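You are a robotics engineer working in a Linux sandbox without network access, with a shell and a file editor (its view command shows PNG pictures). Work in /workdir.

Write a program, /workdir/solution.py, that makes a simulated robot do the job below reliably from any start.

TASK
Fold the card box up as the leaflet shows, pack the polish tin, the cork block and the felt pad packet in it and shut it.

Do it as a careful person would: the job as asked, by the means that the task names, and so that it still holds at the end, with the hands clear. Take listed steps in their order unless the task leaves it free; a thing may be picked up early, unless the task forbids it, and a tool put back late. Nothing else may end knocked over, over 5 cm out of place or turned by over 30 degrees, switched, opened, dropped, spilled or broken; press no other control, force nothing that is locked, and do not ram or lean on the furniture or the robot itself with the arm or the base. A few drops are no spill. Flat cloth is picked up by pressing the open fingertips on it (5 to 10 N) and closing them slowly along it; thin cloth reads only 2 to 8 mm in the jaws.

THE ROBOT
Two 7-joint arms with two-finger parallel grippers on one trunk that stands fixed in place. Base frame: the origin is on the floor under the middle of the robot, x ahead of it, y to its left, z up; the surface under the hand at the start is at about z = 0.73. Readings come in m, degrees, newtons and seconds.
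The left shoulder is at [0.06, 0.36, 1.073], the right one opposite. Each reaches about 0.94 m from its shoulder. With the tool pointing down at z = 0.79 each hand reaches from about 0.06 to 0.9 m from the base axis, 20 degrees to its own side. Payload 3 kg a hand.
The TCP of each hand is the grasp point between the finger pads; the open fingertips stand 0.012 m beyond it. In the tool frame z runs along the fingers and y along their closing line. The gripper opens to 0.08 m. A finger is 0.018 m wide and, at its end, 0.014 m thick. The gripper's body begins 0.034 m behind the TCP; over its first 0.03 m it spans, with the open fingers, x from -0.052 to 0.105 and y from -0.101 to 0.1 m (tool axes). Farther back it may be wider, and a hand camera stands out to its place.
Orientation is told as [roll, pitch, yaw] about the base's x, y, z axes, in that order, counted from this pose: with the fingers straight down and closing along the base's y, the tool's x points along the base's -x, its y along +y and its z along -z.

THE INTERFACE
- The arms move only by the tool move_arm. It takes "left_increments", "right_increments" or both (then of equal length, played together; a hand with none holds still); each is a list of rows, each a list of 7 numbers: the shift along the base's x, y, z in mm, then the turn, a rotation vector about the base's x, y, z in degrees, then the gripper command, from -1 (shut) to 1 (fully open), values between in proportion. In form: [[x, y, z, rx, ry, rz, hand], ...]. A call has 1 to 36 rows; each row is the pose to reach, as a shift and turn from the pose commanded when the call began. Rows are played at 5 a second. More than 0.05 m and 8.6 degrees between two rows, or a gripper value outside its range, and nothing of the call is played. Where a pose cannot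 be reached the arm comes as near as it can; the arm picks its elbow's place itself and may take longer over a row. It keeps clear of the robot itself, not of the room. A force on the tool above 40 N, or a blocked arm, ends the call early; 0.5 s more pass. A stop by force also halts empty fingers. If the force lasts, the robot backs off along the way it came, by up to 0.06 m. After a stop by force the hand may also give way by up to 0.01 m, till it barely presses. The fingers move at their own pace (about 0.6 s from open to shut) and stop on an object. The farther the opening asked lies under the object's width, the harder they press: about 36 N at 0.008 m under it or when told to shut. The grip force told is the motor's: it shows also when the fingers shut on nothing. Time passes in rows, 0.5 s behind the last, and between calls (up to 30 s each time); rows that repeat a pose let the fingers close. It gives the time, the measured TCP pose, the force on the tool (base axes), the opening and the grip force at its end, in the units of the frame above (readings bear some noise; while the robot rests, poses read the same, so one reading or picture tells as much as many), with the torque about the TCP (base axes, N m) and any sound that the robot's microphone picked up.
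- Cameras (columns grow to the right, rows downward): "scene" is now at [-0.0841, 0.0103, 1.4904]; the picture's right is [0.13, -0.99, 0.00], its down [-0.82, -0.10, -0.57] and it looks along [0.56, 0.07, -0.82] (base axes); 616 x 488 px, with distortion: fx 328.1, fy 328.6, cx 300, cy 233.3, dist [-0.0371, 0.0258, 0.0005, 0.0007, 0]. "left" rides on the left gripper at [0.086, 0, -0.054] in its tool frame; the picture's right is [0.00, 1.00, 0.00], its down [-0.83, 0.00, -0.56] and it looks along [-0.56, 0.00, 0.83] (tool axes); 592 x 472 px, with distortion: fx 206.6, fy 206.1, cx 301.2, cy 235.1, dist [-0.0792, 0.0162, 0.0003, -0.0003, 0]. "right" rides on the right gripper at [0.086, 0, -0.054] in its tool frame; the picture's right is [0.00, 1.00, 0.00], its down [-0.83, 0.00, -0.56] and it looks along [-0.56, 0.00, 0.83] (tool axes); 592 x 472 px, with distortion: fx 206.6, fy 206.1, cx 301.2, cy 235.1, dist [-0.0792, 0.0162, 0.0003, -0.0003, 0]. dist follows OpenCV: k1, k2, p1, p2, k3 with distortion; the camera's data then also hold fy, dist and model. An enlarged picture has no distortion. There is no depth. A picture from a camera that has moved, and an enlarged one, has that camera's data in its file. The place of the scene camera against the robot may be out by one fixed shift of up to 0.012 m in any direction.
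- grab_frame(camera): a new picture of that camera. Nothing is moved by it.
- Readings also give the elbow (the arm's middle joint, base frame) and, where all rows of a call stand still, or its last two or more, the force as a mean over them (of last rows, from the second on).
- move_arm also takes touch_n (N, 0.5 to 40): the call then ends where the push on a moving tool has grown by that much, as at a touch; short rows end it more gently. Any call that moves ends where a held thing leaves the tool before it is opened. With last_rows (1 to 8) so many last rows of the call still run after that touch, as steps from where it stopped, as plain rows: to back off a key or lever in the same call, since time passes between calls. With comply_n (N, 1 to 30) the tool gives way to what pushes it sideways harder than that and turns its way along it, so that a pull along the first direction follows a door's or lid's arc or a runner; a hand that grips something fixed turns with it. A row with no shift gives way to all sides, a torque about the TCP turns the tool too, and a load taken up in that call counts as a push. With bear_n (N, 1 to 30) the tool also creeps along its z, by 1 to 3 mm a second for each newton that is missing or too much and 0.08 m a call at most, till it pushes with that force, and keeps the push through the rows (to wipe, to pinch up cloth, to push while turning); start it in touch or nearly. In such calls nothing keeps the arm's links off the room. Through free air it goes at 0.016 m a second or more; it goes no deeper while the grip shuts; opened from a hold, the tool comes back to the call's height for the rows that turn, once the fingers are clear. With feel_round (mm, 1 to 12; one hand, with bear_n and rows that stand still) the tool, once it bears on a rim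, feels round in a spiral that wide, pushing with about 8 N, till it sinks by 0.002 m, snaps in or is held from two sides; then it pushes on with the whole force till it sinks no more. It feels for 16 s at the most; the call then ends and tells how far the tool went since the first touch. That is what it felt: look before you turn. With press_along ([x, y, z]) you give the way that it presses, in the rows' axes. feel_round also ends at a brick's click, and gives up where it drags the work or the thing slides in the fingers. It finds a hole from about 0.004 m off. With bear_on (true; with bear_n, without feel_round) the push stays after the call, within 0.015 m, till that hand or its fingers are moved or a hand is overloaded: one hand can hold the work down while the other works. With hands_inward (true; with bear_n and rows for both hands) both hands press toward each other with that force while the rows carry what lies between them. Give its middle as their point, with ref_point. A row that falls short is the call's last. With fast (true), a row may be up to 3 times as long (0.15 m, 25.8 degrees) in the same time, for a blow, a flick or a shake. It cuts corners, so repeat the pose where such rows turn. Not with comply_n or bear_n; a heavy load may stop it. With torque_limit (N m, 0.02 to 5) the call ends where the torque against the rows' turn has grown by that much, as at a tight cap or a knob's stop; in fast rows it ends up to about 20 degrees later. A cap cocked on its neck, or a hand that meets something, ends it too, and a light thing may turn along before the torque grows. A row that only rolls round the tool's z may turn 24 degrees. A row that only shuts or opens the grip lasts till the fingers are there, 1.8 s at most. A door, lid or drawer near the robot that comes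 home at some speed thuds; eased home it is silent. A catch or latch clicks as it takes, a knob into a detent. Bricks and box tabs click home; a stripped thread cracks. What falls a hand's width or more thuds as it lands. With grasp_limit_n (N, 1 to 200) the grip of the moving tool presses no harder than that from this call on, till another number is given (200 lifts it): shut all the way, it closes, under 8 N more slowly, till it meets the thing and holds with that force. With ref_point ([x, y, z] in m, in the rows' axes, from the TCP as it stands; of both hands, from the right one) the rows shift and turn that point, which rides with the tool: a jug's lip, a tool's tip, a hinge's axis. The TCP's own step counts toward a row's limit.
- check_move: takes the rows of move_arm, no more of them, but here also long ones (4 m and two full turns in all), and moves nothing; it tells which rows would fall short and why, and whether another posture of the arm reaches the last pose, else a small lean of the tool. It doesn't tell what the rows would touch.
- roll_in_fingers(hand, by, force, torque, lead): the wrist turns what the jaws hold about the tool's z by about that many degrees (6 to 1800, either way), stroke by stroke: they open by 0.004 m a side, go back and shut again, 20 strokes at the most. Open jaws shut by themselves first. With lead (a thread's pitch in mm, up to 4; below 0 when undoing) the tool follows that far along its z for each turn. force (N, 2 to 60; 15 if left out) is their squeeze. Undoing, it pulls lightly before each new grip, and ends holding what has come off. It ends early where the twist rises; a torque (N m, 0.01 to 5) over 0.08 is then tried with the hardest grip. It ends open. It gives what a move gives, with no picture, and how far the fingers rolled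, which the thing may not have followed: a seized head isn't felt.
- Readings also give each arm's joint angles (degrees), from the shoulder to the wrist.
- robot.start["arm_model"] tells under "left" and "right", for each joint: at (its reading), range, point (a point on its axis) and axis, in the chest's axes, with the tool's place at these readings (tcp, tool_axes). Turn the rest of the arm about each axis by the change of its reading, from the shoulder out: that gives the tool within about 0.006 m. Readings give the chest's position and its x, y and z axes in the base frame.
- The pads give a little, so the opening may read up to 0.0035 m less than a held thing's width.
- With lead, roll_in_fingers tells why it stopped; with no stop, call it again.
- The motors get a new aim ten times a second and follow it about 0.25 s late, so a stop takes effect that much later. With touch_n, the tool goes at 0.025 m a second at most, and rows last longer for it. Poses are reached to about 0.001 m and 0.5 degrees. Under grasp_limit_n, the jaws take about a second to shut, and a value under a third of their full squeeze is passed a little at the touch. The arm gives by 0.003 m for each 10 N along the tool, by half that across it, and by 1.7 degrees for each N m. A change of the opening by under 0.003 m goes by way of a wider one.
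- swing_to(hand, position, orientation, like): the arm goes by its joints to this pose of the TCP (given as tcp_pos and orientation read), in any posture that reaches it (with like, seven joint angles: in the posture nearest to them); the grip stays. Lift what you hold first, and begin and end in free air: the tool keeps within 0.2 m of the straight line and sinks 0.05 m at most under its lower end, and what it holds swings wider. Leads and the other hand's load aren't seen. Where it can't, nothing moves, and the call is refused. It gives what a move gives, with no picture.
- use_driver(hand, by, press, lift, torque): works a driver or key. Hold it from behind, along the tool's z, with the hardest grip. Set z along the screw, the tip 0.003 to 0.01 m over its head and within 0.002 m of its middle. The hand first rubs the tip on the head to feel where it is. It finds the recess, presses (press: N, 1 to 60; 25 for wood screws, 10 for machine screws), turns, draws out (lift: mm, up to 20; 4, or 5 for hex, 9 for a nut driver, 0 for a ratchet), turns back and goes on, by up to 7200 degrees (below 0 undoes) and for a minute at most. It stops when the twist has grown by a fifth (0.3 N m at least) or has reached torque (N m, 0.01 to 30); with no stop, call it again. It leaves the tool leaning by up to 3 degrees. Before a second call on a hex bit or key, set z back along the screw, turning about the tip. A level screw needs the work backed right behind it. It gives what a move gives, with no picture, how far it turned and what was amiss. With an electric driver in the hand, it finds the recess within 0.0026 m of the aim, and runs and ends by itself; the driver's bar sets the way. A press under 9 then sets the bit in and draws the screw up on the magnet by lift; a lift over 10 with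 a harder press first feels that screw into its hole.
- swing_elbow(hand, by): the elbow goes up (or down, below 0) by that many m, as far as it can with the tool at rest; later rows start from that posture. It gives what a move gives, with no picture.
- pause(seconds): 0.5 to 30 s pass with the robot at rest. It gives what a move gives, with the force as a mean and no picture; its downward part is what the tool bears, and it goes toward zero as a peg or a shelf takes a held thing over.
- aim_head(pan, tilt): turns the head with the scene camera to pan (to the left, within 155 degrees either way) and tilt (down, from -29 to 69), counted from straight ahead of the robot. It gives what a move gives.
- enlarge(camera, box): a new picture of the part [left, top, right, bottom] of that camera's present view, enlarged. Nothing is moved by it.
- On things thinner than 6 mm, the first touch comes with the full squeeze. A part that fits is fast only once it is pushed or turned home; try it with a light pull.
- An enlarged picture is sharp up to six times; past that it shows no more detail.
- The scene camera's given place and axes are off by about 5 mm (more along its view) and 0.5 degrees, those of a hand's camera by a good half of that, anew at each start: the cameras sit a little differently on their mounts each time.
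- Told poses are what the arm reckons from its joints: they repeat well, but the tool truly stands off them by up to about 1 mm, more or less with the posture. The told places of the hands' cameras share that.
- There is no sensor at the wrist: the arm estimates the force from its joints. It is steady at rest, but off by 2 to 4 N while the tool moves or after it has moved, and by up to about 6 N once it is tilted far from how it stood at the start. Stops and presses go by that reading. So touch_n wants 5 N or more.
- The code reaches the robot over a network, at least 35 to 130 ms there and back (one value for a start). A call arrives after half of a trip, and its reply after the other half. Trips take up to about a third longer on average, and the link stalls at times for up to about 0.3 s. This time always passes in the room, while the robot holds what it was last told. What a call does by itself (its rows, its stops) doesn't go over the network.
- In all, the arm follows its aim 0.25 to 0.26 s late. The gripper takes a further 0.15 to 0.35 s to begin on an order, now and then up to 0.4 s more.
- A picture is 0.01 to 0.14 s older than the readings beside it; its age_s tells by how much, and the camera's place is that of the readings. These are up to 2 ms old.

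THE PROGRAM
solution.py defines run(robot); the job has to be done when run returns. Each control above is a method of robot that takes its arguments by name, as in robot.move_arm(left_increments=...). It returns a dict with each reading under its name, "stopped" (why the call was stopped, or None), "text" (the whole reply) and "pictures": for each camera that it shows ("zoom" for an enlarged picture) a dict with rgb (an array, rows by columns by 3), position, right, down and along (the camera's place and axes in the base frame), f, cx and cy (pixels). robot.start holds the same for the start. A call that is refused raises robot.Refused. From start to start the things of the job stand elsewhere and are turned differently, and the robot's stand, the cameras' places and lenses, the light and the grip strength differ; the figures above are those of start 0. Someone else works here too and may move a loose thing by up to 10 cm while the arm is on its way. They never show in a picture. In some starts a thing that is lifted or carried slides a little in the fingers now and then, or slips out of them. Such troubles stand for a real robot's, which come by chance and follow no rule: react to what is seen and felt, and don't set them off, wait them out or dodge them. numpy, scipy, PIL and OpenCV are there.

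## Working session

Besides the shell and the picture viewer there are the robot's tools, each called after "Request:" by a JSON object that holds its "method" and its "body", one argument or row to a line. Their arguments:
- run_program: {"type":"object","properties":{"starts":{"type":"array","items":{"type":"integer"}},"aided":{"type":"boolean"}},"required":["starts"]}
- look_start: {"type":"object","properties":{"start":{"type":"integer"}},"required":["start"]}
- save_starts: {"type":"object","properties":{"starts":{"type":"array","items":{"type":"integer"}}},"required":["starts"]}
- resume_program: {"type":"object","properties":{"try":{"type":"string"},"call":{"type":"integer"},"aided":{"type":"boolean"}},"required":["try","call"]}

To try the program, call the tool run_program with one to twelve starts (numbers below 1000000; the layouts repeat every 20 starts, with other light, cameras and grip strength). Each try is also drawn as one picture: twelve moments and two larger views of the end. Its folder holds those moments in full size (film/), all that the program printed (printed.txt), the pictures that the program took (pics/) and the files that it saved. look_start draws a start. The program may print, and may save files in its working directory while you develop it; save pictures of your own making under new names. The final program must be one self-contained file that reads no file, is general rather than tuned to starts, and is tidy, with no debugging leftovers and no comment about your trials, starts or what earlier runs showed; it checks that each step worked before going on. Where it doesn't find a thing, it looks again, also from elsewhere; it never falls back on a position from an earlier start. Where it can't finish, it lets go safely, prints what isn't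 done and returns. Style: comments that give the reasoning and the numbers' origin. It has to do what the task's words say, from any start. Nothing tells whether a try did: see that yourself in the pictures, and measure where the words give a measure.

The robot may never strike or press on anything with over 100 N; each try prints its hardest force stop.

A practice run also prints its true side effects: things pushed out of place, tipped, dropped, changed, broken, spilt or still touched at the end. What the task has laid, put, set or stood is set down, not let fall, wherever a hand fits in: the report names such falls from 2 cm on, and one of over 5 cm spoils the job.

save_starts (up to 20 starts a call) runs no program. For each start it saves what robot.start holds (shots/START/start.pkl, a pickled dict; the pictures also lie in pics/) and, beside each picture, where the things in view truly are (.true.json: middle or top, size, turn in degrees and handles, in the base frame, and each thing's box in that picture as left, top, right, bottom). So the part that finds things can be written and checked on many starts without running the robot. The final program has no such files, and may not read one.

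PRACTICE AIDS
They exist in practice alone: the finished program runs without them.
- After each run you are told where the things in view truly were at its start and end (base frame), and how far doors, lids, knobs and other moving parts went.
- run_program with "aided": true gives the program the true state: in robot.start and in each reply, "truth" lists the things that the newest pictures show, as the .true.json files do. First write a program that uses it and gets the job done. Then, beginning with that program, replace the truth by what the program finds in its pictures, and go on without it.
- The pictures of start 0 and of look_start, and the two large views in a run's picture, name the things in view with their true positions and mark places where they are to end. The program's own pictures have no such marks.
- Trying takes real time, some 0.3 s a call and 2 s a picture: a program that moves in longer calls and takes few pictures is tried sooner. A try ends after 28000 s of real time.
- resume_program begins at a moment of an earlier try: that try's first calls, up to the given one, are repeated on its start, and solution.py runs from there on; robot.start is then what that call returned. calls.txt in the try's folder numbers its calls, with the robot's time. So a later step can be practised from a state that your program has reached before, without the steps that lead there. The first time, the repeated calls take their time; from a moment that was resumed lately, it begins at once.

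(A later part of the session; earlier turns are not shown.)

```bash
cd /workdir && cat dev/p4.py
```

```text
# ---------------------------------------------------------------------------- the workplace

HIGH = 220         # TCP height for swings: they may sink 50, and the open lid stands 140 high
GRASP_Z = 7        # fingertips over a thing's bottom: in the box the palm then clears the rim by 5


class Workplace:
    """What is where, how to look at it, and how to get the blank and the things into place."""

    def __init__(self, robot):
        self.bot = Bot(robot)
        # The spots leave about 9 mm to each neighbour and to the wings and flap that come down.
        self.things = [Thing('cork block', (70, 44, 19), cork_colour, (-30, -27)),
                       Thing('felt pad packet', (66, 46, 20), packet_colour, (-30, 39)),
                       Thing('polish tin', (54, 54, 20), tin_colour, (40, 5))]
        self.box = self.leaflet = self.wall = self.bare = None
        self.front = self.back = None    # the hands at the front wall's and at the lid's end

    def set_box(self, box):
        self.box = box
        self.front, self.back = self.bot.hands[::-1] if box.frame.mirror > 0 else self.bot.hands
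        for hand in self.bot.hands:
            hand.frame = box.frame

    # ------------------------------------------------------------------------ looking

    def overviews(self):
        """Pictures from high over the table, from ever more places."""
        views = []
        for hand in self.bot.hands:
            hand.frame = ROOM
            hand.rise(HIGH)
        for places in ([(400, 230, 380), (570, 260, 360)], [(330, 380, 300), (620, 380, 330)],
                       [(300, 170, 330), (520, 170, 330)]):
            for x, y, z in places:
                for hand in self.bot.hands:
                    hand.swing((vec(x, y * hand.arm.side, z), DOWN))
                views += [View(hand) for hand in self.bot.hands]
            yield views

    def known(self, but):
        return [self.leaflet] + [thing.points() for thing in self.things if thing.frame and thing is not but]

    def survey(self):
        for views in self.overviews():
            box = find_box(views)
            if box is None:
                continue
            learn_colours(views, box)
            self.leaflet, self.wall = find_leaflet(views), find_wall(views)
            if self.leaflet is not None and all([thing.find(views, [self.leaflet]) for thing in self.things]):
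                share, seen = table_map(views, lambda view: view.table() | view.card())
                # The floor is as grey as the table: trust only what is behind the nearest thing.
                nearest = min([thing.frame.x for thing in self.things] + [box.frame.x - 60])
                self.bare = (cv2.erode(np.uint8((share > 0.7) & seen), np.ones((15, 15))) > 0) \
                    & (MAP[..., 0] >= nearest)
                return self.set_box(box)
        raise GiveUp('the blank, the leaflet or one of the things was not found')

    def search(self, thing):
        if not any(thing.find(views, self.known(thing)) for views in self.overviews()):
            raise GiveUp(f'the {thing.name} was not found again')

    def search_box(self, angles=None):
        mirrors = (self.box.frame.mirror,) if angles else (1, -1)
        box = next(filter(None, (find_box(views, angles, mirrors) for views in self.overviews())), None)
        if box is None:
            raise GiveUp('the box was not found again')
        self.set_box(box)

    def lookout(self, hand, v):
        """Hold a hand over its end of the box, its camera outward and looking in."""
        hand.frame = self.box.frame
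        end = -1 if hand is self.front else 1
        if hand.aim[0][2] < 120:
            hand.rise(130)
        hand.swing((vec(0, v, HIGH - 20), attitude(-90 * end)))

    def look(self, expected, back):
        """Measure the box with both cameras, and the panels whose angle is expected."""
        self.lookout(self.back, back)
        self.lookout(self.front, -130)
        views = [View(hand) for hand in self.bot.hands]
        box = self.box.changed(expected)

        def doubt(one, name):
            """Where the pictures do not tell, the expected angle wins, and after it the former one."""
            angle = one.angles[name]
            return min(4 * abs(angle - expected[name]), 4 * abs(angle - self.box.angles[name]) + 60)

        def best(choices):
            tries = [box.changed(dict(zip(choices, angles))) for angles in itertools.product(*choices.values())]
            return min(tries, key=lambda one: one.mismatch(views) + sum(doubt(one, name) for name in choices))

        # A fold that did not take, or has sprung back, would mislead the fit.
        box = best({name: {angle, self.box.angles[name], KEPT * angle if angle > 80 else angle}
                    for name, angle in expected.items()}).fitted(views, reaches=(20, 10))
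        for name in [*expected] * 2:    # one panel may hide or carry another
            box = best({name: [expected[name], *range(-48 if 'ear' in name else 0, 103, 6)]})
        return box.fitted(views, list(expected), reaches=(10, 5, 2.5)), views

    def inspect(self, expected, back=240):
        """The panels' angles now. If the box is not where it was, it is sought from high up."""
        known = self.box
        for angles in (None, known.angles | expected, known.angles):
            if angles:
                self.search_box(angles)
                self.set_box(Box(self.box.frame, known.angles))
            box, views = self.look(expected, back)
            if box.support >= 80 and box.overlap(views) > 0.86:
                self.set_box(box)
                return box.angles
        self.set_box(known)
        raise Trouble('the box is not as expected in the pictures')

    def calibrate(self):
        """Find the cameras' true places: an error of theirs turns with the hand, the blank does not."""
        views = []
        for yaw, z in ((90, 200), (25, 150), (-40, 190)):
            self.bot.move({self.front: [(vec(0, -110, z), attitude(yaw), 0)],
                           self.back: [(vec(0, 230, z), attitude(-yaw), 0)]})
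            views += [View(hand) for hand in self.bot.hands]
        box = self.box.fitted(views).fitted(views, reaches=(8, 4, 2.5, 2), calibrate=True)
        if box.support < 400:
            raise Trouble('the blank does not fit its pictures')
        self.set_box(box)

    # ------------------------------------------------------------------------ room to move

    def retreat(self):
        """After any trouble: let go, lift the hands straight up and part them."""
        def lift(hand):
            if hand.width > 35 and hand.reading('grasp_force') > 5:    # a thing is set down first
                hand.zero = hand.reading('ft_force')
                hand.shift(min(0, GRASP_Z + TIP - hand.position[2]) * Z, step=4, touch_n=6, carry=True)
            holds = hand.width > 3 and hand.aim[0][2] < 100
            if holds:
                hand.grip(min(OPEN, hand.width + 14), grasp_limit_n=200)
            hand.rise(min(170, hand.aim[0][2] + 12), step=6)
            if holds:    # springy card may still hang between the fingers
                hand.rise(55)
                hand.grip(OPEN)
            hand.rise(170)

        def part(hand):
            try:
                self.rest(hand)
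            except Trouble:    # a swing is refused while the arms are close together
                hand.shift(50 * hand.arm.side * V)
                self.rest(hand)

        # The lower hand holds the work, so it goes last. One arm may be in the other's way,
        # so each has a second turn.
        for move in (lift, part):
            waiting = sorted(self.bot.hands, key=lambda one: -one.position[2])
            for hand in waiting * 2:
                if hand in waiting:
                    hand.frame = ROOM
                    hand.sync()
                    try:
                        move(hand)
                        waiting.remove(hand)
                    except Trouble as trouble:
                        print(f'The {hand.name} hand is not free: {trouble}')
        if self.box:
            self.set_box(self.box)

    def rest(self, hand, x=380):
        hand.frame, place = ROOM, vec(x, 350 * hand.arm.side, 330)
        if np.linalg.norm(hand.position - place) > 10:
            hand.rise(HIGH)
            hand.swing((place, DOWN))

    def obstacles(self, but):
        wall = skin((200, 1000), (self.wall, self.wall), (TABLE_Z, TABLE_Z + 700), 12)
        return cKDTree(np.vstack([*self.known(but), self.box.points(), wall]))

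    @staticmethod
    def gap(obstacles, points, limit=25):
        return min(limit, obstacles.query(points, distance_upper_bound=limit)[0].min())

    def posture(self, hand, position, tool, obstacles):
        """The swivel nearest to none with which the arm can come down to a pose, clear of the room."""
        for swivel in (0, 20, -20, 40, -40):
            postures = [hand.arm.solve(position + z * Z, tool, swivel) for z in (0, 80, 160)]
            if all(joints is not None and hand.arm.slack(joints) > 9 for joints in postures):
                balls = hand.arm.balls(postures[0])
                if (obstacles.query(balls[:, :3])[0] - balls[:, 3]).min() > 15:
                    return swivel
        return None

    def grasps(self, thing, frame, obstacles, fitting=False):
        """Yields hand, tool axes in the thing's frame, swivel and opening, the best first.

        Only an upright grasp across the short side fits into the box. Close to the shoulder or
        to the leaflet it may take a crosswise or a tilted one to get the thing out first.
        """
        position, every = frame.to_base((GRASP_Z + TIP) * Z), range(0, 360, 30 if thing.round else 90)
        kinds = [(every if thing.round else (0, 180), 0), (every, 0), (every, 27), (every, -27)]
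        for hand in sorted(self.bot.hands, key=lambda one: -one.arm.side * frame.y):
            if fitting and hand.arm.side * frame.y < -200:
                continue
            for yaws, tilt in kinds[:1 if fitting else 4]:
                for yaw in sorted(yaws, key=lambda one: abs((one + frame.yaw + 180) % 360 - 180)):
                    local = attitude(yaw) @ turn(tilt * V)
                    tool, width = frame.axes @ local, thing.width(local)
                    # 2 up: the flat blank may lie under the fingertips.
                    openings = [opening for opening in (OPEN, width + 16, width + 8) if opening <= OPEN
                                and self.gap(obstacles, hand_points(position + 2 * Z, tool, opening)) > 5]
                    swivel = self.posture(hand, position, tool, obstacles) if openings else None
                    if swivel is not None:
                        yield hand, local, swivel, openings[0]
                        break

    # ------------------------------------------------------------------------ picking and placing

    def take(self, thing, skip):
        """Grasp a thing where it is now. Returns the hand, which then works in the thing's frame."""
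        for _ in range(4):
            planned = thing.frame
            plans = list(itertools.islice(self.grasps(thing, planned, self.obstacles(thing)), skip + 1))
            if not plans:
                raise Trouble(f'there is no room to grasp the {thing.name}')
            hand, tool, swivel, opening = plans[skip % len(plans)]
            self.rest(self.bot.other(hand), 620 if planned.x < 480 and hand.arm.side * planned.y < -60 else 380)
            hand.frame = planned
            hand.rise(HIGH - 40)
            hand.swing(((HIGH - 40) * Z, tool), swivel)
            hand.go((100 * Z, tool, OPEN))
            if not thing.find([View(hand)], self.known(thing), planned.origin):
                self.search(thing)
                continue
            turned = (thing.frame.yaw - planned.yaw + 90) % 180 - 90
            if np.linalg.norm(thing.frame.origin - planned.origin) > 15 or abs(turned) > 20:
                continue
            hand.frame = thing.frame = Frame(thing.frame.x, thing.frame.y, planned.yaw + turned)
            hand.go(*[(44 * Z, tool, opening)] * 3)
            hand.tare()
            floor = CARD if self.in_tray(thing) else 0
            if hand.go(((floor + GRASP_Z + TIP) * Z, tool), step=5, touch_n=10):
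                hand.grip(0)
                if -6 < hand.width - thing.width(tool) < 4:    # the pads give, so it may read 3.5 less
                    return hand
                hand.grip(opening)
            hand.rise(100)
        raise Trouble(f'the {thing.name} was not grasped')

    def in_tray(self, thing):
        return self.box.angles['front wall'] > 60 and abs(self.box.frame.from_base(thing.frame.origin)).max() < 85

    def low_path(self, thing, grasp, stops, obstacles):
        """Frames and heights along which a held thing passes all else as low as it can, or None.

        Low, because a thing may slip out of the fingers.
        """
        places = [vec(stop.x, stop.y) for stop in stops]
        places = np.vstack([places[0], *[
            np.linspace(one, other, int(np.linalg.norm(other - one) / 25) + 2)[1:]
            for one, other in zip(places, places[1:])]])
        yaws = np.interp(range(len(places)), [0, 0.6 * len(places)], [stops[0].yaw, stops[-1].yaw])
        frames = [Frame(*place, yaw) for place, yaw in zip(places, yaws)]
        load = np.vstack([hand_points(*grasp, thing.width(grasp[1]))[::2], thing.points(ROOM)[::2] - ROOM.origin])
        heights = [next((z for z in range(15, 180, 10) if self.gap(obstacles, frame.to_base(load + z * Z)) > 9),
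                        np.inf) for frame in frames]
        heights = [max(heights[max(0, index - 1):index + 2]) for index in range(len(heights))]
        return None if max(heights) == np.inf else list(zip(frames, heights))

    def put(self, hand, thing, routes, floor):
        """Carry the held thing along the lowest of the routes and set it down at the end."""
        start, (position, tool), width = hand.frame, hand.aim, hand.width
        grasp, obstacles = ((GRASP_Z + TIP) * Z, tool), self.obstacles(thing)
        # The hand ends with the route's yaw, whichever way it holds the thing.
        last = routes[0][-1]
        end = Frame(last.x, last.y, start.yaw + (last.yaw - yaw_of(tool) - start.yaw + 180) % 360 - 180)
        paths = [self.low_path(thing, grasp, [start, *route[:-1], end], obstacles) for route in routes]
        if not any(paths):
            raise Trouble(f'there is no way to carry the {thing.name}')
        path = min(filter(None, paths), key=lambda one: max(z for _, z in one))
        hand.frame = ROOM
        hand.go(*[(frame.origin - ROOM.origin + grasp[0] + z * Z, frame.axes @ tool) for frame, z in path], carry=True)
        hand.frame = end
        if abs(hand.width - width) > 8:
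            raise Trouble(f'the {thing.name} has slipped')
        # It may have slid down in the fingers, so the floor is felt for from well above.
        hand.go((grasp[0] + min(floor + 24, path[-1][1]) * Z, tool), carry=True)
        hand.tare()
        hand.go((grasp[0] + (floor - 3) * Z, tool), carry=True, step=4, touch_n=6)
        hand.grip(min(OPEN, hand.width + 11))
        hand.sync()
        meant = thing.frame = Frame(end.x, end.y, 0 if thing.round else (end.yaw + 90) % 180 - 90)
        hand.rise(130)
        if not thing.find([View(hand)], self.known(thing), end.origin):
            raise Trouble(f'the {thing.name} is not where it was put')
        if np.linalg.norm(thing.frame.origin - meant.origin) < 14:    # a wall may hide as much of it
            thing.frame = meant

    def move_thing(self, thing, done, deliver):
        for tried in range(6):
            if done():
                return
            try:
                deliver(self.take(thing, tried // 2))
            except Trouble as trouble:
                print(f'Moving the {thing.name}: {trouble}')
                self.retreat()
                self.search(thing)
        if not done():
            raise GiveUp(f'the {thing.name} could not be moved')

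    # ------------------------------------------------------------------------ making room

    def working_place(self):
        """Square to the robot, midway between the arms, and with room for a palm behind the box."""
        mirror, leaflet = self.box.frame.mirror, cKDTree(self.leaflet)
        palms = np.array([(260, v, 35) for v in range(-190, 360, 10)])
        for x in range(530, 380, -5):
            frame = Frame(x, -110 * mirror, 0, mirror)
            if all(self.gap(leaflet, frame.to_base(palms - back * U)) > 10 for back in range(0, 200, 15)):
                return frame
        raise GiveUp('there is no room to fold the box')

    def drag_path(self, goal):
        """Frames that take the blank to goal; it first backs off the leaflet if it has to."""
        start, leaflet = self.box.frame, cKDTree(self.leaflet[self.leaflet[:, 2] < TABLE_Z + 10])
        outline = start.from_base(self.box.place(RIM_PANEL, RIM_POINT))
        least = min(12, self.gap(leaflet, start.to_base(outline)) - 2)
        first, last = vec(start.x, start.y, start.yaw), vec(goal.x, goal.y, goal.yaw)
        for back in (0, 25, 50, 75, 100):
            middle = first - back * U
            count = int(max(abs(last - middle) / [8, 8, 2])) + 2
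            path = [Frame(*pose, start.mirror) for pose in
                    [*np.linspace(first, middle, back // 8 + 1)[1:], *np.linspace(middle, last, count)[1:]]]
            if min(self.gap(leaflet, frame.to_base(outline)) for frame in path) >= least:
                break
        return path

    def in_the_way(self, goal):
        """A test of places: would a thing of that radius meet the moving blank or a low hand?"""
        outline = self.box.frame.from_base(self.box.points())[::5]
        swept = cKDTree(np.vstack([frame.to_base(outline) for frame in self.drag_path(goal)[::2]])[:, :2])

        def test(places, radius):
            u, v, _ = goal.from_base(places).T
            # Fingers work up to 35 outside the blank; leaning cameras come down behind the lid.
            low = ((abs(u) < 170 + radius) & (-245 - radius < v) & (v < 425 + radius)
                   | (abs(u) < 50 + radius) & (0 < v) & (v < 485 + radius))
            return low | (swept.query(places[..., :2])[0] < radius + 8)
        return test

    def park(self, hand, thing, in_the_way):
        """Set the held thing down at the nearest free place where it can be grasped to be packed."""
        places, obstacles = MAP[::2, ::2][self.bare[::2, ::2]], self.obstacles(thing)
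        places = places[~in_the_way(places, thing.radius + 10) & (places[:, 0] < 790)]
        for other in self.things:
            if other is not thing:
                places = places[np.linalg.norm(places - other.frame.origin, axis=1) > 115]
        yaw = yaw_of(hand.aim[1])
        tool = turn(-yaw * Z) @ hand.aim[1]    # the hand ends with no yaw
        for place in sorted(places, key=lambda one: np.linalg.norm(one - thing.frame.origin)):
            position, lying = place + (GRASP_Z + TIP + 2) * Z, Frame(*place[:2], -yaw)
            if (self.gap(obstacles, hand_points(position + 25 * Z, tool, OPEN)) > 20
                    and self.gap(obstacles, thing.points(lying)) > 20
                    and self.posture(hand, position, tool, obstacles) == 0
                    and any(self.grasps(thing, lying, obstacles, fitting=True))):
                return self.put(hand, thing, [[Frame(*place[:2])]], 0)
        raise Trouble('there is no free place')

    def clear_away(self, thing, in_the_way):
        def done():
            return (not in_the_way(thing.frame.origin, thing.radius)
                    and any(self.grasps(thing, thing.frame, self.obstacles(thing), fitting=True)))

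        self.move_thing(thing, done, lambda hand: self.park(hand, thing, in_the_way))

    def refind_box(self):
        """From over the two points by which it is dragged."""
        for hand, v in ((self.back, 240), (self.front, -60)):
            self.lookout(hand, v)
        box = find_box([View(hand) for hand in self.bot.hands])
        self.set_box(box) if box else self.search_box()

    def drag(self, goal):
        """Press on the blank with both hands and slide it; it follows by about 85 %."""
        start = self.box.frame
        askew = turn(6 * V)    # on one corner of a fingertip, so that its contact is well defined
        spots = {self.front: (vec(0, -50, 0), askew @ attitude(90, -10)),
                 self.back: (vec(0, 240, 0), askew @ attitude(-90, 10))}

        def poses(frames, z):
            return {hand: [(start.from_base(frame.to_base(on_tips(tool, spot + z * Z))),
                            start.axes.T @ frame.axes @ tool, 0) for frame in frames]
                    for hand, (spot, tool) in spots.items()}

        self.bot.move(poses([start], 60))
        self.bot.move(poses([start], 14))
        for hand in spots:
            hand.feel_level(CARD, 20)
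        beyond = goal.moved(*0.15 * vec(goal.x - start.x, goal.y - start.y, goal.yaw - start.yaw))
        path = self.drag_path(beyond)
        self.bot.move(poses([start, *path], -0.5), step=10)    # 3.5 mm into the card: 7 N
        self.bot.move(poses(path[-1:], 40), step=15)

    def make_room(self):
        goal = self.working_place()
        for _ in range(8):
            try:
                for thing in self.things:
                    self.clear_away(thing, self.in_the_way(goal))
                before = self.box.frame
                self.refind_box()
                frame = self.box.frame
                if abs(frame.x - goal.x) < 9 and abs(frame.y - goal.y) < 15 and abs(frame.yaw) < 3:
                    return self.calibrate()
                if np.linalg.norm(frame.origin - before.origin) < 15:    # else plan anew
                    self.drag(goal)
                    self.set_box(Box(goal))
                    self.refind_box()
            except Trouble as trouble:
                print(f'Placing the blank: {trouble}')
                self.retreat()
                self.search_box()
        raise GiveUp('the blank could not be brought into place')
```

```bash
cd /workdir && sed -n 1,270p dev/p5.py
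```

```text
# ---------------------------------------------------------------------------- folding

ENDS = {'far': 1, 'near': -1}    # the sign of u


def hold(hand, tool, point, load):
    """Press the shut fingers on point, so that the force on them is load."""
    hand.go((on_tips(tool, point + 40 * Z), tool, 0), (on_tips(tool, point + 6 * Z), tool))
    hand.tare()
    hand.go((on_tips(tool, point - (2 + load[2] / STIFFNESS) * Z), tool), step=3)
    hand.bear(load)
    if hand.force[2] < load[2] / 2:
        raise Trouble('there is nothing under the holding hand')


def let_go(hand, height=130):
    hand.shift(15 * Z, step=8)
    hand.rise(height)


def finger_side(lean, v, z, up=0, u=0):
    """The hand at the lid's end, leaning outward; its fingers' inner side, up from the tip, at v, z."""
    tool = attitude(-90, lean)
    return vec(u, v, z) - tool @ vec(-9, 0, TIP - up), tool, 0


def on_lid(wall, lid, reach, out=0.0):
    """v, z of the lid, reach from its crease and out from its middle, at these two crease angles."""
    total = wall + lid
    return (vec(WALL_V + WALL_HEIGHT * cos(wall), CARD / 2 + WALL_HEIGHT * sin(wall))
            + reach * vec(cos(total), sin(total)) + out * vec(sin(total), -cos(total)))


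class Flap:
    """A panel that lies on the table and is folded by one shut hand while the other holds.

    x counts outward from the crease at origin; inward is the way that the hand pushes.
    """

    def __init__(self, hand, tool, origin, inward, length):
        self.hand, self.tool, self.origin, self.inward, self.length = hand, tool, origin, inward, length

    def at(self, x, z):
        return on_tips(self.tool, self.origin - self.inward * x + z * Z, self.inward), self.tool, 0

    def edge(self, angle, press, under):
        """The finger against the panel's free edge, press mm into it and under mm below it."""
        return self.at(self.length * cos(angle) + CARD / 2 * sin(angle) - press, self.length * sin(angle) - under)

    def face(self, angle, radius, press):
        out = CARD / 2 - press
        return self.at(radius * cos(angle) + out * sin(angle), CARD / 2 + radius * sin(angle) - out * cos(angle))

    def press_edge(self, push, low):
        """Move in just over the table until the edge pushes back. Returns how far the aim is into it."""
        hand, length = self.hand, self.length
        hand.go(self.at(length + 8, 3), self.at(length + 7, low + 0.7), self.at(length + 4, low))
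        hand.tare()
        x = length - 4
        for _ in range(6):
            hand.go(self.at(x, low), step=3)
            force = -hand.force @ self.inward
            if force > push - 1.5:
                felt = (self.at(0, 0)[0] - hand.position) @ self.inward + 0.2 * force    # it gives 0.2 mm/N
                self.origin = self.origin - self.inward * (felt - length)
                return felt - x
            x -= min(4, (push - force) / 2)
        raise Trouble('the edge was not felt')

    def lift(self, pushes=(11, 14, 17), second=None):
        """Raise the edge by friction until the panel stays up far enough for a finger to get under.

        The finger's end holds it up to about 30 degrees, so this takes two strokes.
        If the edge slips off in the first, it is taken harder and lower.
        """
        hand, length = self.hand, self.length
        hand.go(self.at(length + 8, 50), self.at(length + 8, 8))
        for push, low in zip(pushes, (0.6, 0.3, 0.1)):
            press = self.press_edge(push, low)
            hand.go(*[self.edge(angle, press + more, 0) for angle, more in
                      ((8, 1), (16, 2), (23, 3), *[(30, 3)] * 8)], step=15)
            slipped = -hand.force @ self.inward < 3.5
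            hand.go(self.at(length + 8, 0.45 * length), self.at(length + 8, 6), self.at(length + 8, 2))
            if not slipped:
                break
        stroke = second(press) if second else [
            self.edge(angle, share * press, under) for angle, share, under in
            ((10, 1, 2), (18, 1, 4), (26, 1, 5), (34, 0.9, 6), (43, 0.7, 6), (52, 0.6, 6))]
        hand.go(*[self.at(length - x, 0.8) for x in (-2, 3, press, press)], *stroke, step=12)

    def push_over(self, radius, peak, press=0):
        """From under the raised edge, push the panel round to peak, and aim press mm deeper."""
        hand = self.hand
        hand.go(self.at(self.length + 8, 22), self.at(self.length + 8, 4), self.at(self.length + 3, 3),
                *[self.edge(angle, 3, 9 + max(0, angle - 40) / 20) for angle in (18, *range(30, 81, 10))],
                *[self.face(angle, radius, 2) for angle in (*range(90, peak, 10), peak)], step=10)
        if press:
            hand.shift(1.5 * self.inward - press * Z, step=3)
        hand.bot.wait(SET_TIME)
        hand.go(*[self.face(angle, radius, -3) for angle in (140, 120, 100, 80)],
                self.at(25, radius), self.at(25, 62), self.at(-25, 85), step=15)


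class Job(Workplace):
    """The leaflet's steps. Swivels are those that keep the two forearms farthest apart."""

    def step(self, what, act, check):
        """Act and check, up to three times; act is told how often it was tried before."""
        for tried in range(3):
            for part in (lambda: act(tried), check):
                try:
                    if part():
                        return
                except Trouble as trouble:
                    print(f'{what}: {trouble}')
                    self.retreat()
        raise GiveUp(f'{what} did not work')

    def hold_base(self, u, v, load):
        tool = attitude(0, 16)
        self.back.swing((on_tips(tool, vec(u, v, 130)), tool), 45)
        hold(self.back, tool, vec(u, v, CARD), load)

    def hold_rim(self, lean):
        tool = attitude(90, -lean)
        self.front.swing((on_tips(tool, vec(0, -110, 140)), tool), 45)
        hold(self.front, tool, vec(0, RIM_V, RIM_Z), 20 * Z)

    # ------------------------------------------------------------------------ 2: sides

    def side(self, end):
        name, sign = f'{end} side', ENDS[end]

        def act(tried):
            flap = Flap(self.front, attitude(90, -22), vec(sign * SIDE_U, -16, 0), -sign * U, 48.5)
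            clear = (vec(0, -115, 135), flap.tool)
            self.front.swing(clear)
            # A little preload against the push, or the arm's give lets the blank slide.
            self.hold_base(-sign * 15, 72, vec(-sign * 4, 0, 27))
            self.front.go((flap.at(56, 60)[0] - 20 * V, flap.tool))
            if self.box.angles[name] < 15:
                flap.lift()
                self.front.go(flap.at(56, 40))
            # Over the base the hand must keep away from the holder. The ears meet the card at 136
            # degrees and bend back; the last stretch takes 22 N, to which the arm gives way.
            flap.origin = flap.origin - 46 * V
            flap.push_over(38, 155, press=5.5 + 3 * tried)
            self.front.go(clear)
            let_go(self.back)

        expected = {name: 88, f'{end} front ear': -28, f'{end} back ear': -28}
        self.step(f'Folding the {name}', act, lambda: self.inspect(expected)[name] > 80)

    # ------------------------------------------------------------------------ 3, 6: ears

    def ear(self, hand, tool, sign, way, peak):
        """Swing an ear in with a fingertip's corner; way is the sign of v at its end of the side."""
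        corners = TIP_CORNERS @ tool.T

        def at(angle, z=25, off=0):
            along = vec(-sign * sin(angle), way * cos(angle), 0)
            push = vec(-sign * cos(angle), -way * sin(angle), 0)
            ahead = corners @ push
            corner = np.average(corners, 0, np.exp((ahead - ahead.max()) / 1.5))
            corner += push * (ahead.max() - corner @ push)
            corner[2] = corners[:, 2].min()
            return vec(sign * SIDE_U, way * EAR_V, z) + 40 * along - (CARD / 2 + off) * push - corner, tool, 0

        # Pressing the sides down has bent the ears outward by up to 45 degrees.
        hand.go(at(-65, 60), at(-65), *[at(angle) for angle in (*range(-50, peak, 10), peak)])
        self.bot.wait(SET_TIME)
        hand.go(*[at(angle, off=2) for angle in (*range(peak, 55, -20), 55)], at(55, 60))

    def ears(self, which):
        names, way = [f'{end} {which} ear' for end in ENDS], -1 if which == 'front' else 1
        hand, tool = self.front if way < 0 else self.back, attitude(-90 * way, -10 if way < 0 else 18)

        def act(tried):
            hand.swing((vec(0, 170 * way, 150), tool), 0 if way < 0 else 20)
            if way < 0:
                self.hold_base(0, 75, 20 * Z)
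            else:
                self.hold_rim(12)
            for name, sign in zip(names, ENDS.values()):
                if self.box.angles[name] < 65:
                    # A back ear that sticks out would block the rising wall from above.
                    self.ear(hand, tool, sign, way, 150 if way < 0 else 161)
            hand.go((vec(0, 170 * way, 150), tool))
            let_go(self.bot.other(hand))

        def check():
            angles = self.inspect(dict.fromkeys(names, 84 if way < 0 else 90))
            return min(angles[name] for name in names) >= 65

        self.step(f'Folding the {which} ears', act, check)

    # ------------------------------------------------------------------------ 4, 5: front wall

    def raise_front(self, tried):
        """The wall, its top and the inner wall rise as one strip, 101 long."""
        hand, flap = self.front, Flap(self.front, attitude(), vec(0, -WALL_V, 0), V, 101)

        def strip(angle, radius, lean, u=-28):
            tool = attitude(0, -lean)
            corners = TIP_CORNERS @ tool.T
            point = flap.origin + vec(u, -radius * cos(angle), radius * sin(angle))
            return point - corners[corners[:, 1] > 0].mean(0), tool, 0

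        hand.swing(flap.at(120, 130), -20)
        self.hold_base(45, 60, vec(0, 3, 27))
        flap.lift([11 + 3 * tried], lambda press: [
            flap.edge(8, press + 1, 3), strip(16, 90, 7, 0), strip(26, 87, 14, 0), strip(38, 83, 22, -10),
            strip(50, 80, 30, -20), strip(65, 78, 30), strip(80, 78, 30), strip(92, 78, 30)])
        self.bot.wait(3)
        hand.go(strip(70, 80, 30), strip(45, 85, 30), strip(30, 115, 30), step=20)
        hand.shift(vec(0, -20, 70))
        let_go(self.back)

    def roll_front(self, tried):
        """One open finger rolls the strip over the ears; then the jaws pinch its tabs to their slots."""
        hand, wide = self.front, 42

        def pad(inside, z, lean, opening=wide):
            """The end of the inner finger's pad, inside mm behind the front crease."""
            tool = attitude(0, -lean)
            return vec(-28, inside - WALL_V, z) - tool @ vec(0, opening / 2, TIP), tool, opening

        hand.swing(pad(-125, 130, 30), -20)
        self.hold_base(45, 60, vec(0, 3, 27))
        if not tried or self.box.angles['wall top'] + self.box.angles['inner wall'] < 50:
            hand.go(*[pad(-125, 55, 30)] * 3, pad(-105, 55, 30))
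            hand.go(pad(-60, 60, 30), pad(-35, 72, 30), pad(-12, 78, 30), step=12)
            # The two creases of the top lie only 7 apart and yield alike. A push close to them
            # bends the outer one first, which later lets the tabs reach down into their slots.
            hand.go(pad(5, 78, 30), pad(11, 66, 30), pad(16, 58, 30), pad(21, 52, 30), pad(23, 42, 30), step=5)
            self.bot.wait(2)
            hand.go(pad(30, 44, 25), pad(37, 42, 18), pad(40, 34, 10), step=6)
        else:
            # It has sprung out of the jaws, curled. The outer finger stands it up and stays behind it.
            hand.go(*[pad(15, 130, 30, OPEN)] * 4, pad(15, 76, 30, OPEN))
            hand.go(pad(67, 76, 30, OPEN), step=8)
            hand.go(*[pad(inside, 36 + (inside + 2.3) * sin(30) / cos(30), 30, (inside + 2.3) / cos(30))
                      for inside in (56, 45, 34) for _ in range(4)])
            hand.go(pad(35, 54, 30), pad(37, 42, 18), pad(40, 34, 10), step=6)
        # The outer finger now backs the wall, and the palm needs the holder's room.
        let_go(self.back, 100)
        self.back.shift(vec(0, 120, 50))
        hand.tare()
        # The fingertip follows the inner wall's face down; on its edge it would wedge.
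        hand.go(*[pad(inside, z, 0, inside + 1.5) for inside, z in
                  ((40.5, 30), (37, 25), (33, 19), (29, 14), (25, 10)) for _ in range(4)])
        for _ in range(3):
            # Leaning inward brings the squeeze to the inner wall's foot, where the tabs are.
            hand.go(*[pad(23, 6, -8, 26.5)] * 2, *[pad(20, 4.5, -18, 26.5)] * 4)
            hand.go(*[(*pad(12, 4.5, -18, 18)[:2], 0)] * 15)
            hand.go(*[(*pad(8.3, 7, 0, 9.8)[:2], 0)] * 6)
            # Two layers with an ear between them are 9.8 thick; a tab off its slot makes it 18.
            if hand.width < 13:
                # The palm lies on the rim. It drives the tabs home if the jaws let the card slide.
                hand.grip(0, grasp_limit_n=11)
                for load in (20, 28, 31, 31):
                    if self.bot.clicks < 2:
                        hand.bear(load * Z)
                        self.bot.wait(2)
                hand.go(pad(8.3, 7, 0, 9.8)[:2], step=3, grasp_limit_n=200)
            hand.grip(26.5)
            if self.bot.clicks:
                break
```

```bash
cd /workdir && sed -n 270,501p dev/p5.py; cat dev/vt.py dev/shim.py dev/wrap.py
```

```text
                break
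        else:
            hand.grip(OPEN)    # else the springy strip hangs between the fingers
        hand.rise(130)

    def front_wall(self):
        locked = {'front wall': 90, 'wall top': 90, 'inner wall': 90}
        self.step('Raising the front wall', self.raise_front,
                  lambda: self.inspect({'front wall': 36, 'wall top': 22})['front wall'] > 20)
        self.bot.clicks = 0    # each of the two tabs clicks as it locks
        self.step('Rolling in the inner wall', self.roll_front,
                  lambda: self.inspect(locked)['front wall'] > 80 and self.bot.clicks)
        self.set_box(self.box.changed(locked | {f'{end} {part}': 90 for end in ENDS for part in ('side', 'front ear')}))

    # ------------------------------------------------------------------------ 7: back wall

    def raise_back(self, tried):
        """Pulling the rim tips the tray and lifts the lid's end, so that a finger gets under it."""
        hand = self.back
        self.hold_rim(0)
        hand.swing(finger_side(30, 365, 120), -25)
        flat = self.box.angles['back wall'] < 8
        if flat:
            self.front.shift(-12 * V, step=3)
        hand.go(finger_side(30, 365, 34), finger_side(30, 327, 34), step=15)
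        if flat:
            self.front.shift(12 * V, step=3)
        # The lid gives a little too, so the wall is upright when the finger is at 103 degrees.
        arc = [finger_side(36 if angle < 20 else 40, WALL_V + radius * cos(angle), radius * sin(angle))
               for angle, radius in ((15, 236), (25, 232), (35, 228), (50, 224), (60, 223), (70, 223),
                                     (80, 223), (90, 223), (97, 222), (103, 221))]
        hand.go(*arc, step=20)
        hand.go(*arc[-2:0:-1])
        hand.shift(60 * V, vec(0, 60, 80))
        let_go(self.front)

    def back_wall(self):
        self.step('Raising the back wall', self.raise_back,
                  lambda: self.inspect({'back wall': 25, 'lid': 11}, 280)['back wall'] > 14)

    # ------------------------------------------------------------------------ 8: wings and flap

    def press_lid(self):
        """Lay the lid flat, which rocks the tray back. Returns the poses by which to let it rise."""
        hand, wall, lid = self.front, self.box.angles['back wall'], self.box.angles['lid']

        def pose(rocked):
            slope = wall + lid - rocked
            tool = attitude(90, -20 - max(0, slope - 36) / 2)
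            corners = TIP_CORNERS @ tool.T
            touching = corners[np.argsort(corners @ vec(0, -sin(slope), cos(slope)))[:2]].mean(0)
            v, z = on_lid(max(0, wall - rocked), min(lid, slope), 50, -CARD / 2)
            return vec(0, v, z) - touching, tool, 0

        self.back.swing((vec(0, 360, HIGH), attitude(-90, 20)), -20)
        hand.swing((vec(0, 60, 190), pose(-15)[1]), 65)
        hand.go(pose(-15))
        hand.tare()
        hand.go(*[pose(rocked) for rocked in np.linspace(0, wall + lid, 8)], step=12)
        hand.shift(-9 * Z, step=3)
        hand.bear(25 * Z)
        return [pose(rocked) for rocked in np.linspace(wall + lid, -10, 8)]

    def wing(self, end):
        name, sign = f'{end} wing', ENDS[end]
        flap = Flap(self.back, attitude(-90, 28), vec(sign * WING_U, 278, 0), -sign * U, 40)
        self.front.bear(vec(-sign * 4, 0, 25))
        self.back.swing((flap.at(-30, 110)[0] + 30 * V, flap.tool), -20)
        self.back.go(flap.at(48, 60))
        if self.box.angles[name] < 15:
            flap.lift()
        flap.push_over(30, 172)
        self.back.shift(vec(0, 30, 20))

    def lid_flap(self):
        """The flap is left short of square: its spring against the inner wall keeps the lid shut."""
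        hand, flap = self.back, Flap(self.back, attitude(-90), vec(25, FLAP_V, 0), -V, 39.5)

        def face(angle, lean):
            return finger_side(lean, flap.origin[1] + 30 * cos(angle), CARD / 2 + 30 * sin(angle), u=25)

        self.front.bear(vec(0, -3, 25))
        hand.swing(flap.at(50, 110), -15)
        if self.box.angles['flap'] < 15:
            flap.lift()
        hand.go(flap.at(48, 20), flap.at(48, 3))
        hand.go(flap.at(42, 3), *[flap.edge(angle, 3, 9) for angle in (18, 30, 40)],
                face(45, 5), face(60, 12), face(75, 20), *[face(angle, 25) for angle in range(90, 136, 15)], step=10)
        self.bot.wait(SET_TIME)
        hand.go(*[face(angle, 25) for angle in (115, 95, 75, 60)])
        hand.shift(vec(0, 40, 60))

    def lid_rims(self):
        expected = {'flap': 77, 'far wing': 98, 'near wing': 98, 'back wall': 21, 'lid': 7}

        def to_do():
            # A wing that stands under 90 degrees comes down on the side's top, not inside it.
            return [name for name, least in (('far wing', 89), ('near wing', 89), ('flap', 50))
                    if self.box.angles[name] < least]

        def act(tried):
            way_up = self.press_lid()
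            for name in to_do():
                self.lid_flap() if name == 'flap' else self.wing(name.split()[0])
            self.back.shift(vec(0, 90, 40))
            self.front.go(*way_up, (vec(0, 0, 190), way_up[-1][1]), step=15)

        def check():
            self.inspect(expected, 280)
            return not to_do()

        self.step('Folding the wings and the flap', act, check)

    # ------------------------------------------------------------------------ packing

    def is_packed(self, thing):
        """On the floor of the box, where the wings and the flap come down past it."""
        u, v, _ = self.box.frame.from_base(thing.points()).T
        return abs(u).max() < 77 and v.min() > -76 and v.max() < 88

    def free_spot(self, thing):
        """Its own spot, unless something that has slipped lies there."""
        others = [self.box.frame.from_base(other.points())[:, :2] for other in self.things
                  if other is not thing and self.in_tray(other)]
        half = thing.size[:2] / 2

        def merit(spot):
            # The fingers stand 18 off the thing at its height, and 30 at the rim's.
            room = min(75 - abs(spot[0]) - half[0], spot[1] - half[1] + 55, 68 - spot[1] - half[1])
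            for points in others:
                for size in (half, vec(9, half[1] + 16)):
                    room = min(room, (abs(points - spot) - size).max(1).min())
            return min(room, 4) - 0.02 * np.linalg.norm(spot - thing.spot)

        return max((thing.spot + (u, v) for u in range(-90, 91, 3) for v in range(-75, 76, 3)), key=merit)

    def pack(self, thing):
        def deliver(hand):
            tool, frame = hand.aim[1], self.box.frame
            if tool[2, 2] > -0.99 or thing.width(tool) != thing.size[1]:
                return self.park(hand, thing, self.in_the_way(frame))
            (u, v), start = self.free_spot(thing), frame.from_base(thing.frame.origin)
            # From the lid's end, round the open lid on the far side, where there is table below.
            ways = [[(u, v)], [(160, start[1]), (160, v), (u, v)]]
            self.put(hand, thing, [[Frame(*frame.to_base(vec(*stop, 0))[:2], frame.yaw) for stop in way]
                                   for way in ways], CARD)

        self.move_thing(thing, lambda: self.is_packed(thing), deliver)

    # ------------------------------------------------------------------------ 9: shut

    def shut(self, tried):
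        hand, holder = self.back, self.front
        rest = self.box.angles['back wall'] + self.box.angles['lid']
        lying = rest < 60    # else it was shut before and has sprung up halfway

        def creases(slope):
            # The back wall takes most of the bend.
            wall = min(90, self.box.angles['back wall'] + 0.83 * (slope - rest))
            return wall, slope - wall

        def under(slope):
            return finger_side(36, *on_lid(*creases(slope), 173, CARD / 2), up=26)

        def push(slope):
            tool, normal = attitude(-90, 36), vec(0, -sin(slope), cos(slope))
            point = vec(0, *on_lid(*creases(slope), np.interp(slope, [120, 150], [152 if lying else 125, 140]), CARD / 2))
            return point - tool @ (TIP * Z) - normal * 9 * abs(tool[:, 0] @ normal), tool, 0

        def tuck(v, z):
            tool = attitude(90, -38)
            return vec(0, v, z) - tool @ vec(-9, 0, TIP), tool, 0

        self.hold_rim(46)    # leaning far, or the flap's tip catches on the hand
        if lying:
            position, tool, _ = under(min(13, rest - 9))
            hand.swing((position + vec(0, 45, 90), tool), -20)
            hand.go((position + 25 * V, tool, 0), (position, tool))
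            hand.tare()
            hand.go(*map(under, (20, 30, 40, 50)), *map(push, range(60, 121, 10)), step=20)
        else:
            hand.swing(push(min(rest, 120) - 25), -20)
            hand.tare()
            hand.go(*map(push, range(int(min(rest, 120)) - 15, 121, 10)), step=20)
        hand.go(*map(push, (126, 132, 138, 145, 153)), step=10)
        # The wings are in and steady the box. The flap would land on the rim, so it is tucked in.
        holder.go((holder.aim[0] + 10 * Z, holder.aim[1]), tuck(-112, 76), tuck(-112, 88), step=10)
        hand.go(push(157), push(160), step=8)
        holder.go(tuck(-88, 88), tuck(-73, 88), step=5)
        self.bot.move({hand: [push(163), push(166), push(169)],
                       holder: [tuck(-74, 80), tuck(-75, 72), tuck(-76, 66)]}, step=5)
        holder.go(tuck(-85, 68), tuck(-150, 100), step=10)
        for slope in (173, 176, 178, 180, 182, 184):
            hand.go(push(slope), step=5)
            if hand.force[2] > 13:
                break
        self.bot.wait(SET_TIME + 1)
        hand.shift(20 * Z, step=3)
        hand.shift(vec(0, 100, 100))

    def is_shut(self):
        self.bot.wait(3)
        angles = self.inspect({'back wall': 88, 'lid': 92})
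        return angles['back wall'] > 80 and angles['back wall'] + angles['lid'] > 174

    # ------------------------------------------------------------------------ the whole job

    def stages(self):
        return [('finding everything', self.survey),
                ('making room', self.make_room),
                *[(f'the {end} side', lambda end=end: self.side(end)) for end in ENDS],
                ('the front ears', lambda: self.ears('front')),
                ('the front wall', self.front_wall),
                ('the back ears', lambda: self.ears('back')),
                ('the back wall', self.back_wall),
                ('the wings and the flap', self.lid_rims),
                *[(f'packing the {thing.name}', lambda thing=thing: self.pack(thing)) for thing in self.things],
                ('looking at the packed box', lambda: self.inspect({}, 280)),
                ('shutting the lid', lambda: self.step('Shutting the lid', self.shut, self.is_shut))]


def run(robot):
    job = Job(robot)
    stages = job.stages()
    for number, (_, stage) in enumerate(stages):
        try:
            stage()
        except (GiveUp, Trouble) as reason:
            job.retreat()
            print(f'Stopped: {reason}. Not done: {", ".join(name for name, _ in stages[number:])}.')
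            return
    print('The box is folded, packed and shut.')
# offline helpers: load the parts, fake a robot from a saved start
import sys,pickle,json,glob,time,numpy as np,cv2,types
np.set_printoptions(precision=1,suppress=True,linewidth=200)
src=''.join(open(f).read() for f in sorted(glob.glob('/workdir/dev/p[0-9].py')))
open('/workdir/tmp/prog.py','w').write(src); sys.path.insert(0,'/workdir/tmp')
import prog as S
def truth(i):
    T={}
    for c in ('scene','left','right'):
        for t in json.load(open(f'/workdir/shots/{i%20}/pics/000_{c}.true.json'))['things']: T[t['name']]=t
    return T
def shot(i):
    d=pickle.load(open(f'/workdir/shots/{i}/start.pkl','rb'))
    bot=S.Bot(types.SimpleNamespace(start=d))
    return bot,[S.View(h,d['pictures'][h.name]) for h in bot.hands]
def draw(v,box=None,sc=1):
    im=v.rgb.clip(0,255).astype('u1')[...,::-1].copy(); im[~v.clear]//=2
    im=cv2.resize(im,None,fx=sc,fy=sc,interpolation=cv2.INTER_CUBIC)
    if box is not None:
        pn,pt,n,px=box.edges(v,3)
        for p in v.project(box.place(S.RIM_PANEL,S.RIM_POINT+[0,0,3])): cv2.circle(im,tuple(np.int32((p+.5)*sc)),0,(255,0,0),-1)
        for p in px: cv2.circle(im,tuple(np.int32((p+.5)*sc)),1 if sc>1 else 0,(0,0,255),-1)
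    return im
def mont(ims,cols,sc=1,out='/workdir/tmp/m.png'):
    ims=[cv2.resize(i,None,fx=sc,fy=sc,interpolation=cv2.INTER_AREA) for i in ims]
    while len(ims)%cols: ims.append(ims[0]*0)
    cv2.imwrite(out,np.vstack([np.hstack(ims[i:i+cols]) for i in range(0,len(ims),cols)]))
class Replay:
    """views of a run folder"""
    def __init__(s,d):
        s.d=d if '/' in d else glob.glob('/workdir/runs/'+d)[0]; s.files=sorted(glob.glob(s.d+'/v*.pkl'),key=lambda f:int(f.split('/v')[-1][:-4])); s.bot=None
    def view(s,f):
        if isinstance(f,int): f=s.d+'/v%03d.pkl'%f
        r=pickle.load(open(f,'rb')); r['pic']['rgb']=cv2.imdecode(r['pic']['rgb'],1)
        if s.bot is None:
            st=dict(r['reply']); st['arm_model']=r['model'] or pickle.load(open('/workdir/shots/18/start.pkl','rb'))['arm_model']; s.bot=S.Bot(types.SimpleNamespace(start=st))
        s.bot.reply=r['reply']; v=S.View(getattr(s.bot,r['cam']),r['pic']); v.truth={t['name']:t for t in r['truth'] or []}; v.n=f.split('/v')[-1][:-4]; return v
    def views(s,n=None): return [s.view(f) for f in s.files[:n]]


# ---- dev shim (not in the final program)
import pickle
np.set_printoptions(precision=1,suppress=True,linewidth=200)
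SHORT={'right side':'Rs','left side':'Ls','right front ear':'Rfe','left front ear':'Lfe','right back ear':'Rbe','left back ear':'Lbe','front wall':'fw','wall top':'wt','inner wall':'iw','back wall':'bw','lid':'lid','right lid wing':'Rw','left lid wing':'Lw','lid flap':'fl'}
class Spy:
    def __init__(s,r): s._r=r; s.start=r.start; s.Refused=r.Refused; s.n=0; s.last=r.start; s.seen={}; s.log=open('log.txt','w'); s.k=0
    def __getattr__(s,name):
        def f(**k):
            out=getattr(s._r,name)(**k); s.n+=1
            if name=='grab_frame':
                p=dict(out['pictures'][k['camera']]); p['rgb']=cv2.imencode('.png',p['rgb'])[1]
                pickle.dump(dict(cam=k['camera'],pic=p,truth=out.get('truth'),reply={a:b for a,b in s.last.items() if a!='pictures'},model=s.start.get('arm_model')),open('v%03d.pkl'%s.n,'wb'))
            else: s.last=out
            import inspect
            who='/'.join(x.function for x in inspect.stack(0)[1:8] if x.function not in('call','play','move','go','shift','run','main','<listcomp>','<module>','__init__','<lambda>') and x.filename==__file__)
            new={}
            for t in out.get('truth') or []:
                n=t['name']
                if n=='card box': new['box']='%d,%d,y%d,t%d'%(round(1000*t['centre'][0]),round(1000*t['centre'][1]),t['yaw'],t['tilt'])
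                elif n[9:] in SHORT: new[SHORT[n[9:]]]='%d'%round(t['now'])
                elif n in('polish tin','cork block','felt pad packet'): new[n[:4]]='%d,%d,%d,y%d,t%d'%(*[round(1000*x) for x in t['centre']],t['yaw'],t['tilt'])
            ch=' '.join('%s=%s'%(a,b) for a,b in new.items() if s.seen.get(a,'0')!=b); s.seen.update(new)
            o='%d %s %s'%(s.n,'' if name=='move_arm' else name[:4],'/'.join([w for w in who.split('/') if w not in('act','step','swing','move_thing','make_room','wait','check')][:2]))
            if name!='grab_frame':
                for h in('left','right'):
                    if h+'_increments' in k or k.get('hand')==h or name=='pause': o+=' %s(%.0f,%.0f,%.1f)'%(h[0].upper(),*(np.array(out[h+'_tcp_pos'])*1000-[0,0,730]))
                o+=' F %d,%d,%d|%d,%d,%d'%(*np.round(out['left_ft_force']),*np.round(out['right_ft_force']))
                o+=' '+' '.join(l for l in out['text'].split('\n') if 'heard' in l or 'out of reach' in l)[:160]+(' STOP '+out['stopped'][:150] if out['stopped'] else '')
                o=o.replace('stopped in row','row').replace('the force on the tool','F').split('; the commanded')[0]
                open('joints.txt','a').write('%d %s %s\n'%(s.n,out['left_joint angles'],out['right_joint angles']))
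            s.log.write(o+' '+ch+'\n'); s.log.flush(); return out
        return f


import base64,zlib,time as _time
RESUME=HOOK=None
def _state(job,robot):
    return dict(box=job.box,things=[t.frame and (t.frame.x,t.frame.y,t.frame.yaw) for t in job.things],leaflet=None if job.leaflet is None else np.float32(job.leaflet),wall=job.wall,bare=job.bare,
        hands=[(h.table_error,h.mount,h.card_colour,h.opening) for h in job.bot.hands],model=robot.start['arm_model'],n=robot.n)
def run(robot):
    robot=Spy(robot); first=0
    if RESUME:
        first,st=pickle.loads(zlib.decompress(base64.b64decode(RESUME))); robot.start=dict(robot.start); robot.start['arm_model']=st['model']; robot.n=st['n']
    job=Job(robot)
    if RESUME:
        job.leaflet,job.wall,job.bare=np.float64(st['leaflet']),st['wall'],st['bare']; job.set_box(Box(Frame(*st['box'][0]),st['box'][1]))
        for t,f in zip(job.things,st['things']): t.frame=Frame(*f)
        for h,x in zip(job.bot.hands,st['hands']): h.table_error,h.mount,h.card_colour,h.opening=x
    look=job.look
    def look2(expected,back):
        b,vs=look(expected,back)
        robot.log.write('   LOOK %.1f,%.1f,y%.1f n%d o%.2f %s\n'%(b.frame.x,b.frame.y,b.frame.yaw,b.support,b.overlap(vs),', '.join('%s %.0f'%(k,b.angles[k]) for k in expected)))
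        return b,vs
    job.look=look2
    stages=job.stages()
    if HOOK: return HOOK(job,robot)
    for number,(name,stage) in list(enumerate(stages))[first:LAST]:
        st=_state(job,robot); b=job.box; st['box']=b and ((b.frame.x,b.frame.y,b.frame.yaw,b.frame.mirror),dict(b.angles))
        pickle.dump(st,open('state%d.pkl'%number,'wb'))
        robot.log.write('== %d %s t=%.0f %s\n'%(number,name,robot.last['clock'],[(h.mount,float(round(h.table_error,1))) for h in job.bot.hands] if number==2 else ''))
        try: stage()
        except (GiveUp,Trouble) as reason:
            print('Stopped:',name,reason); job.retreat(); return
    print('done')
LAST=99
```

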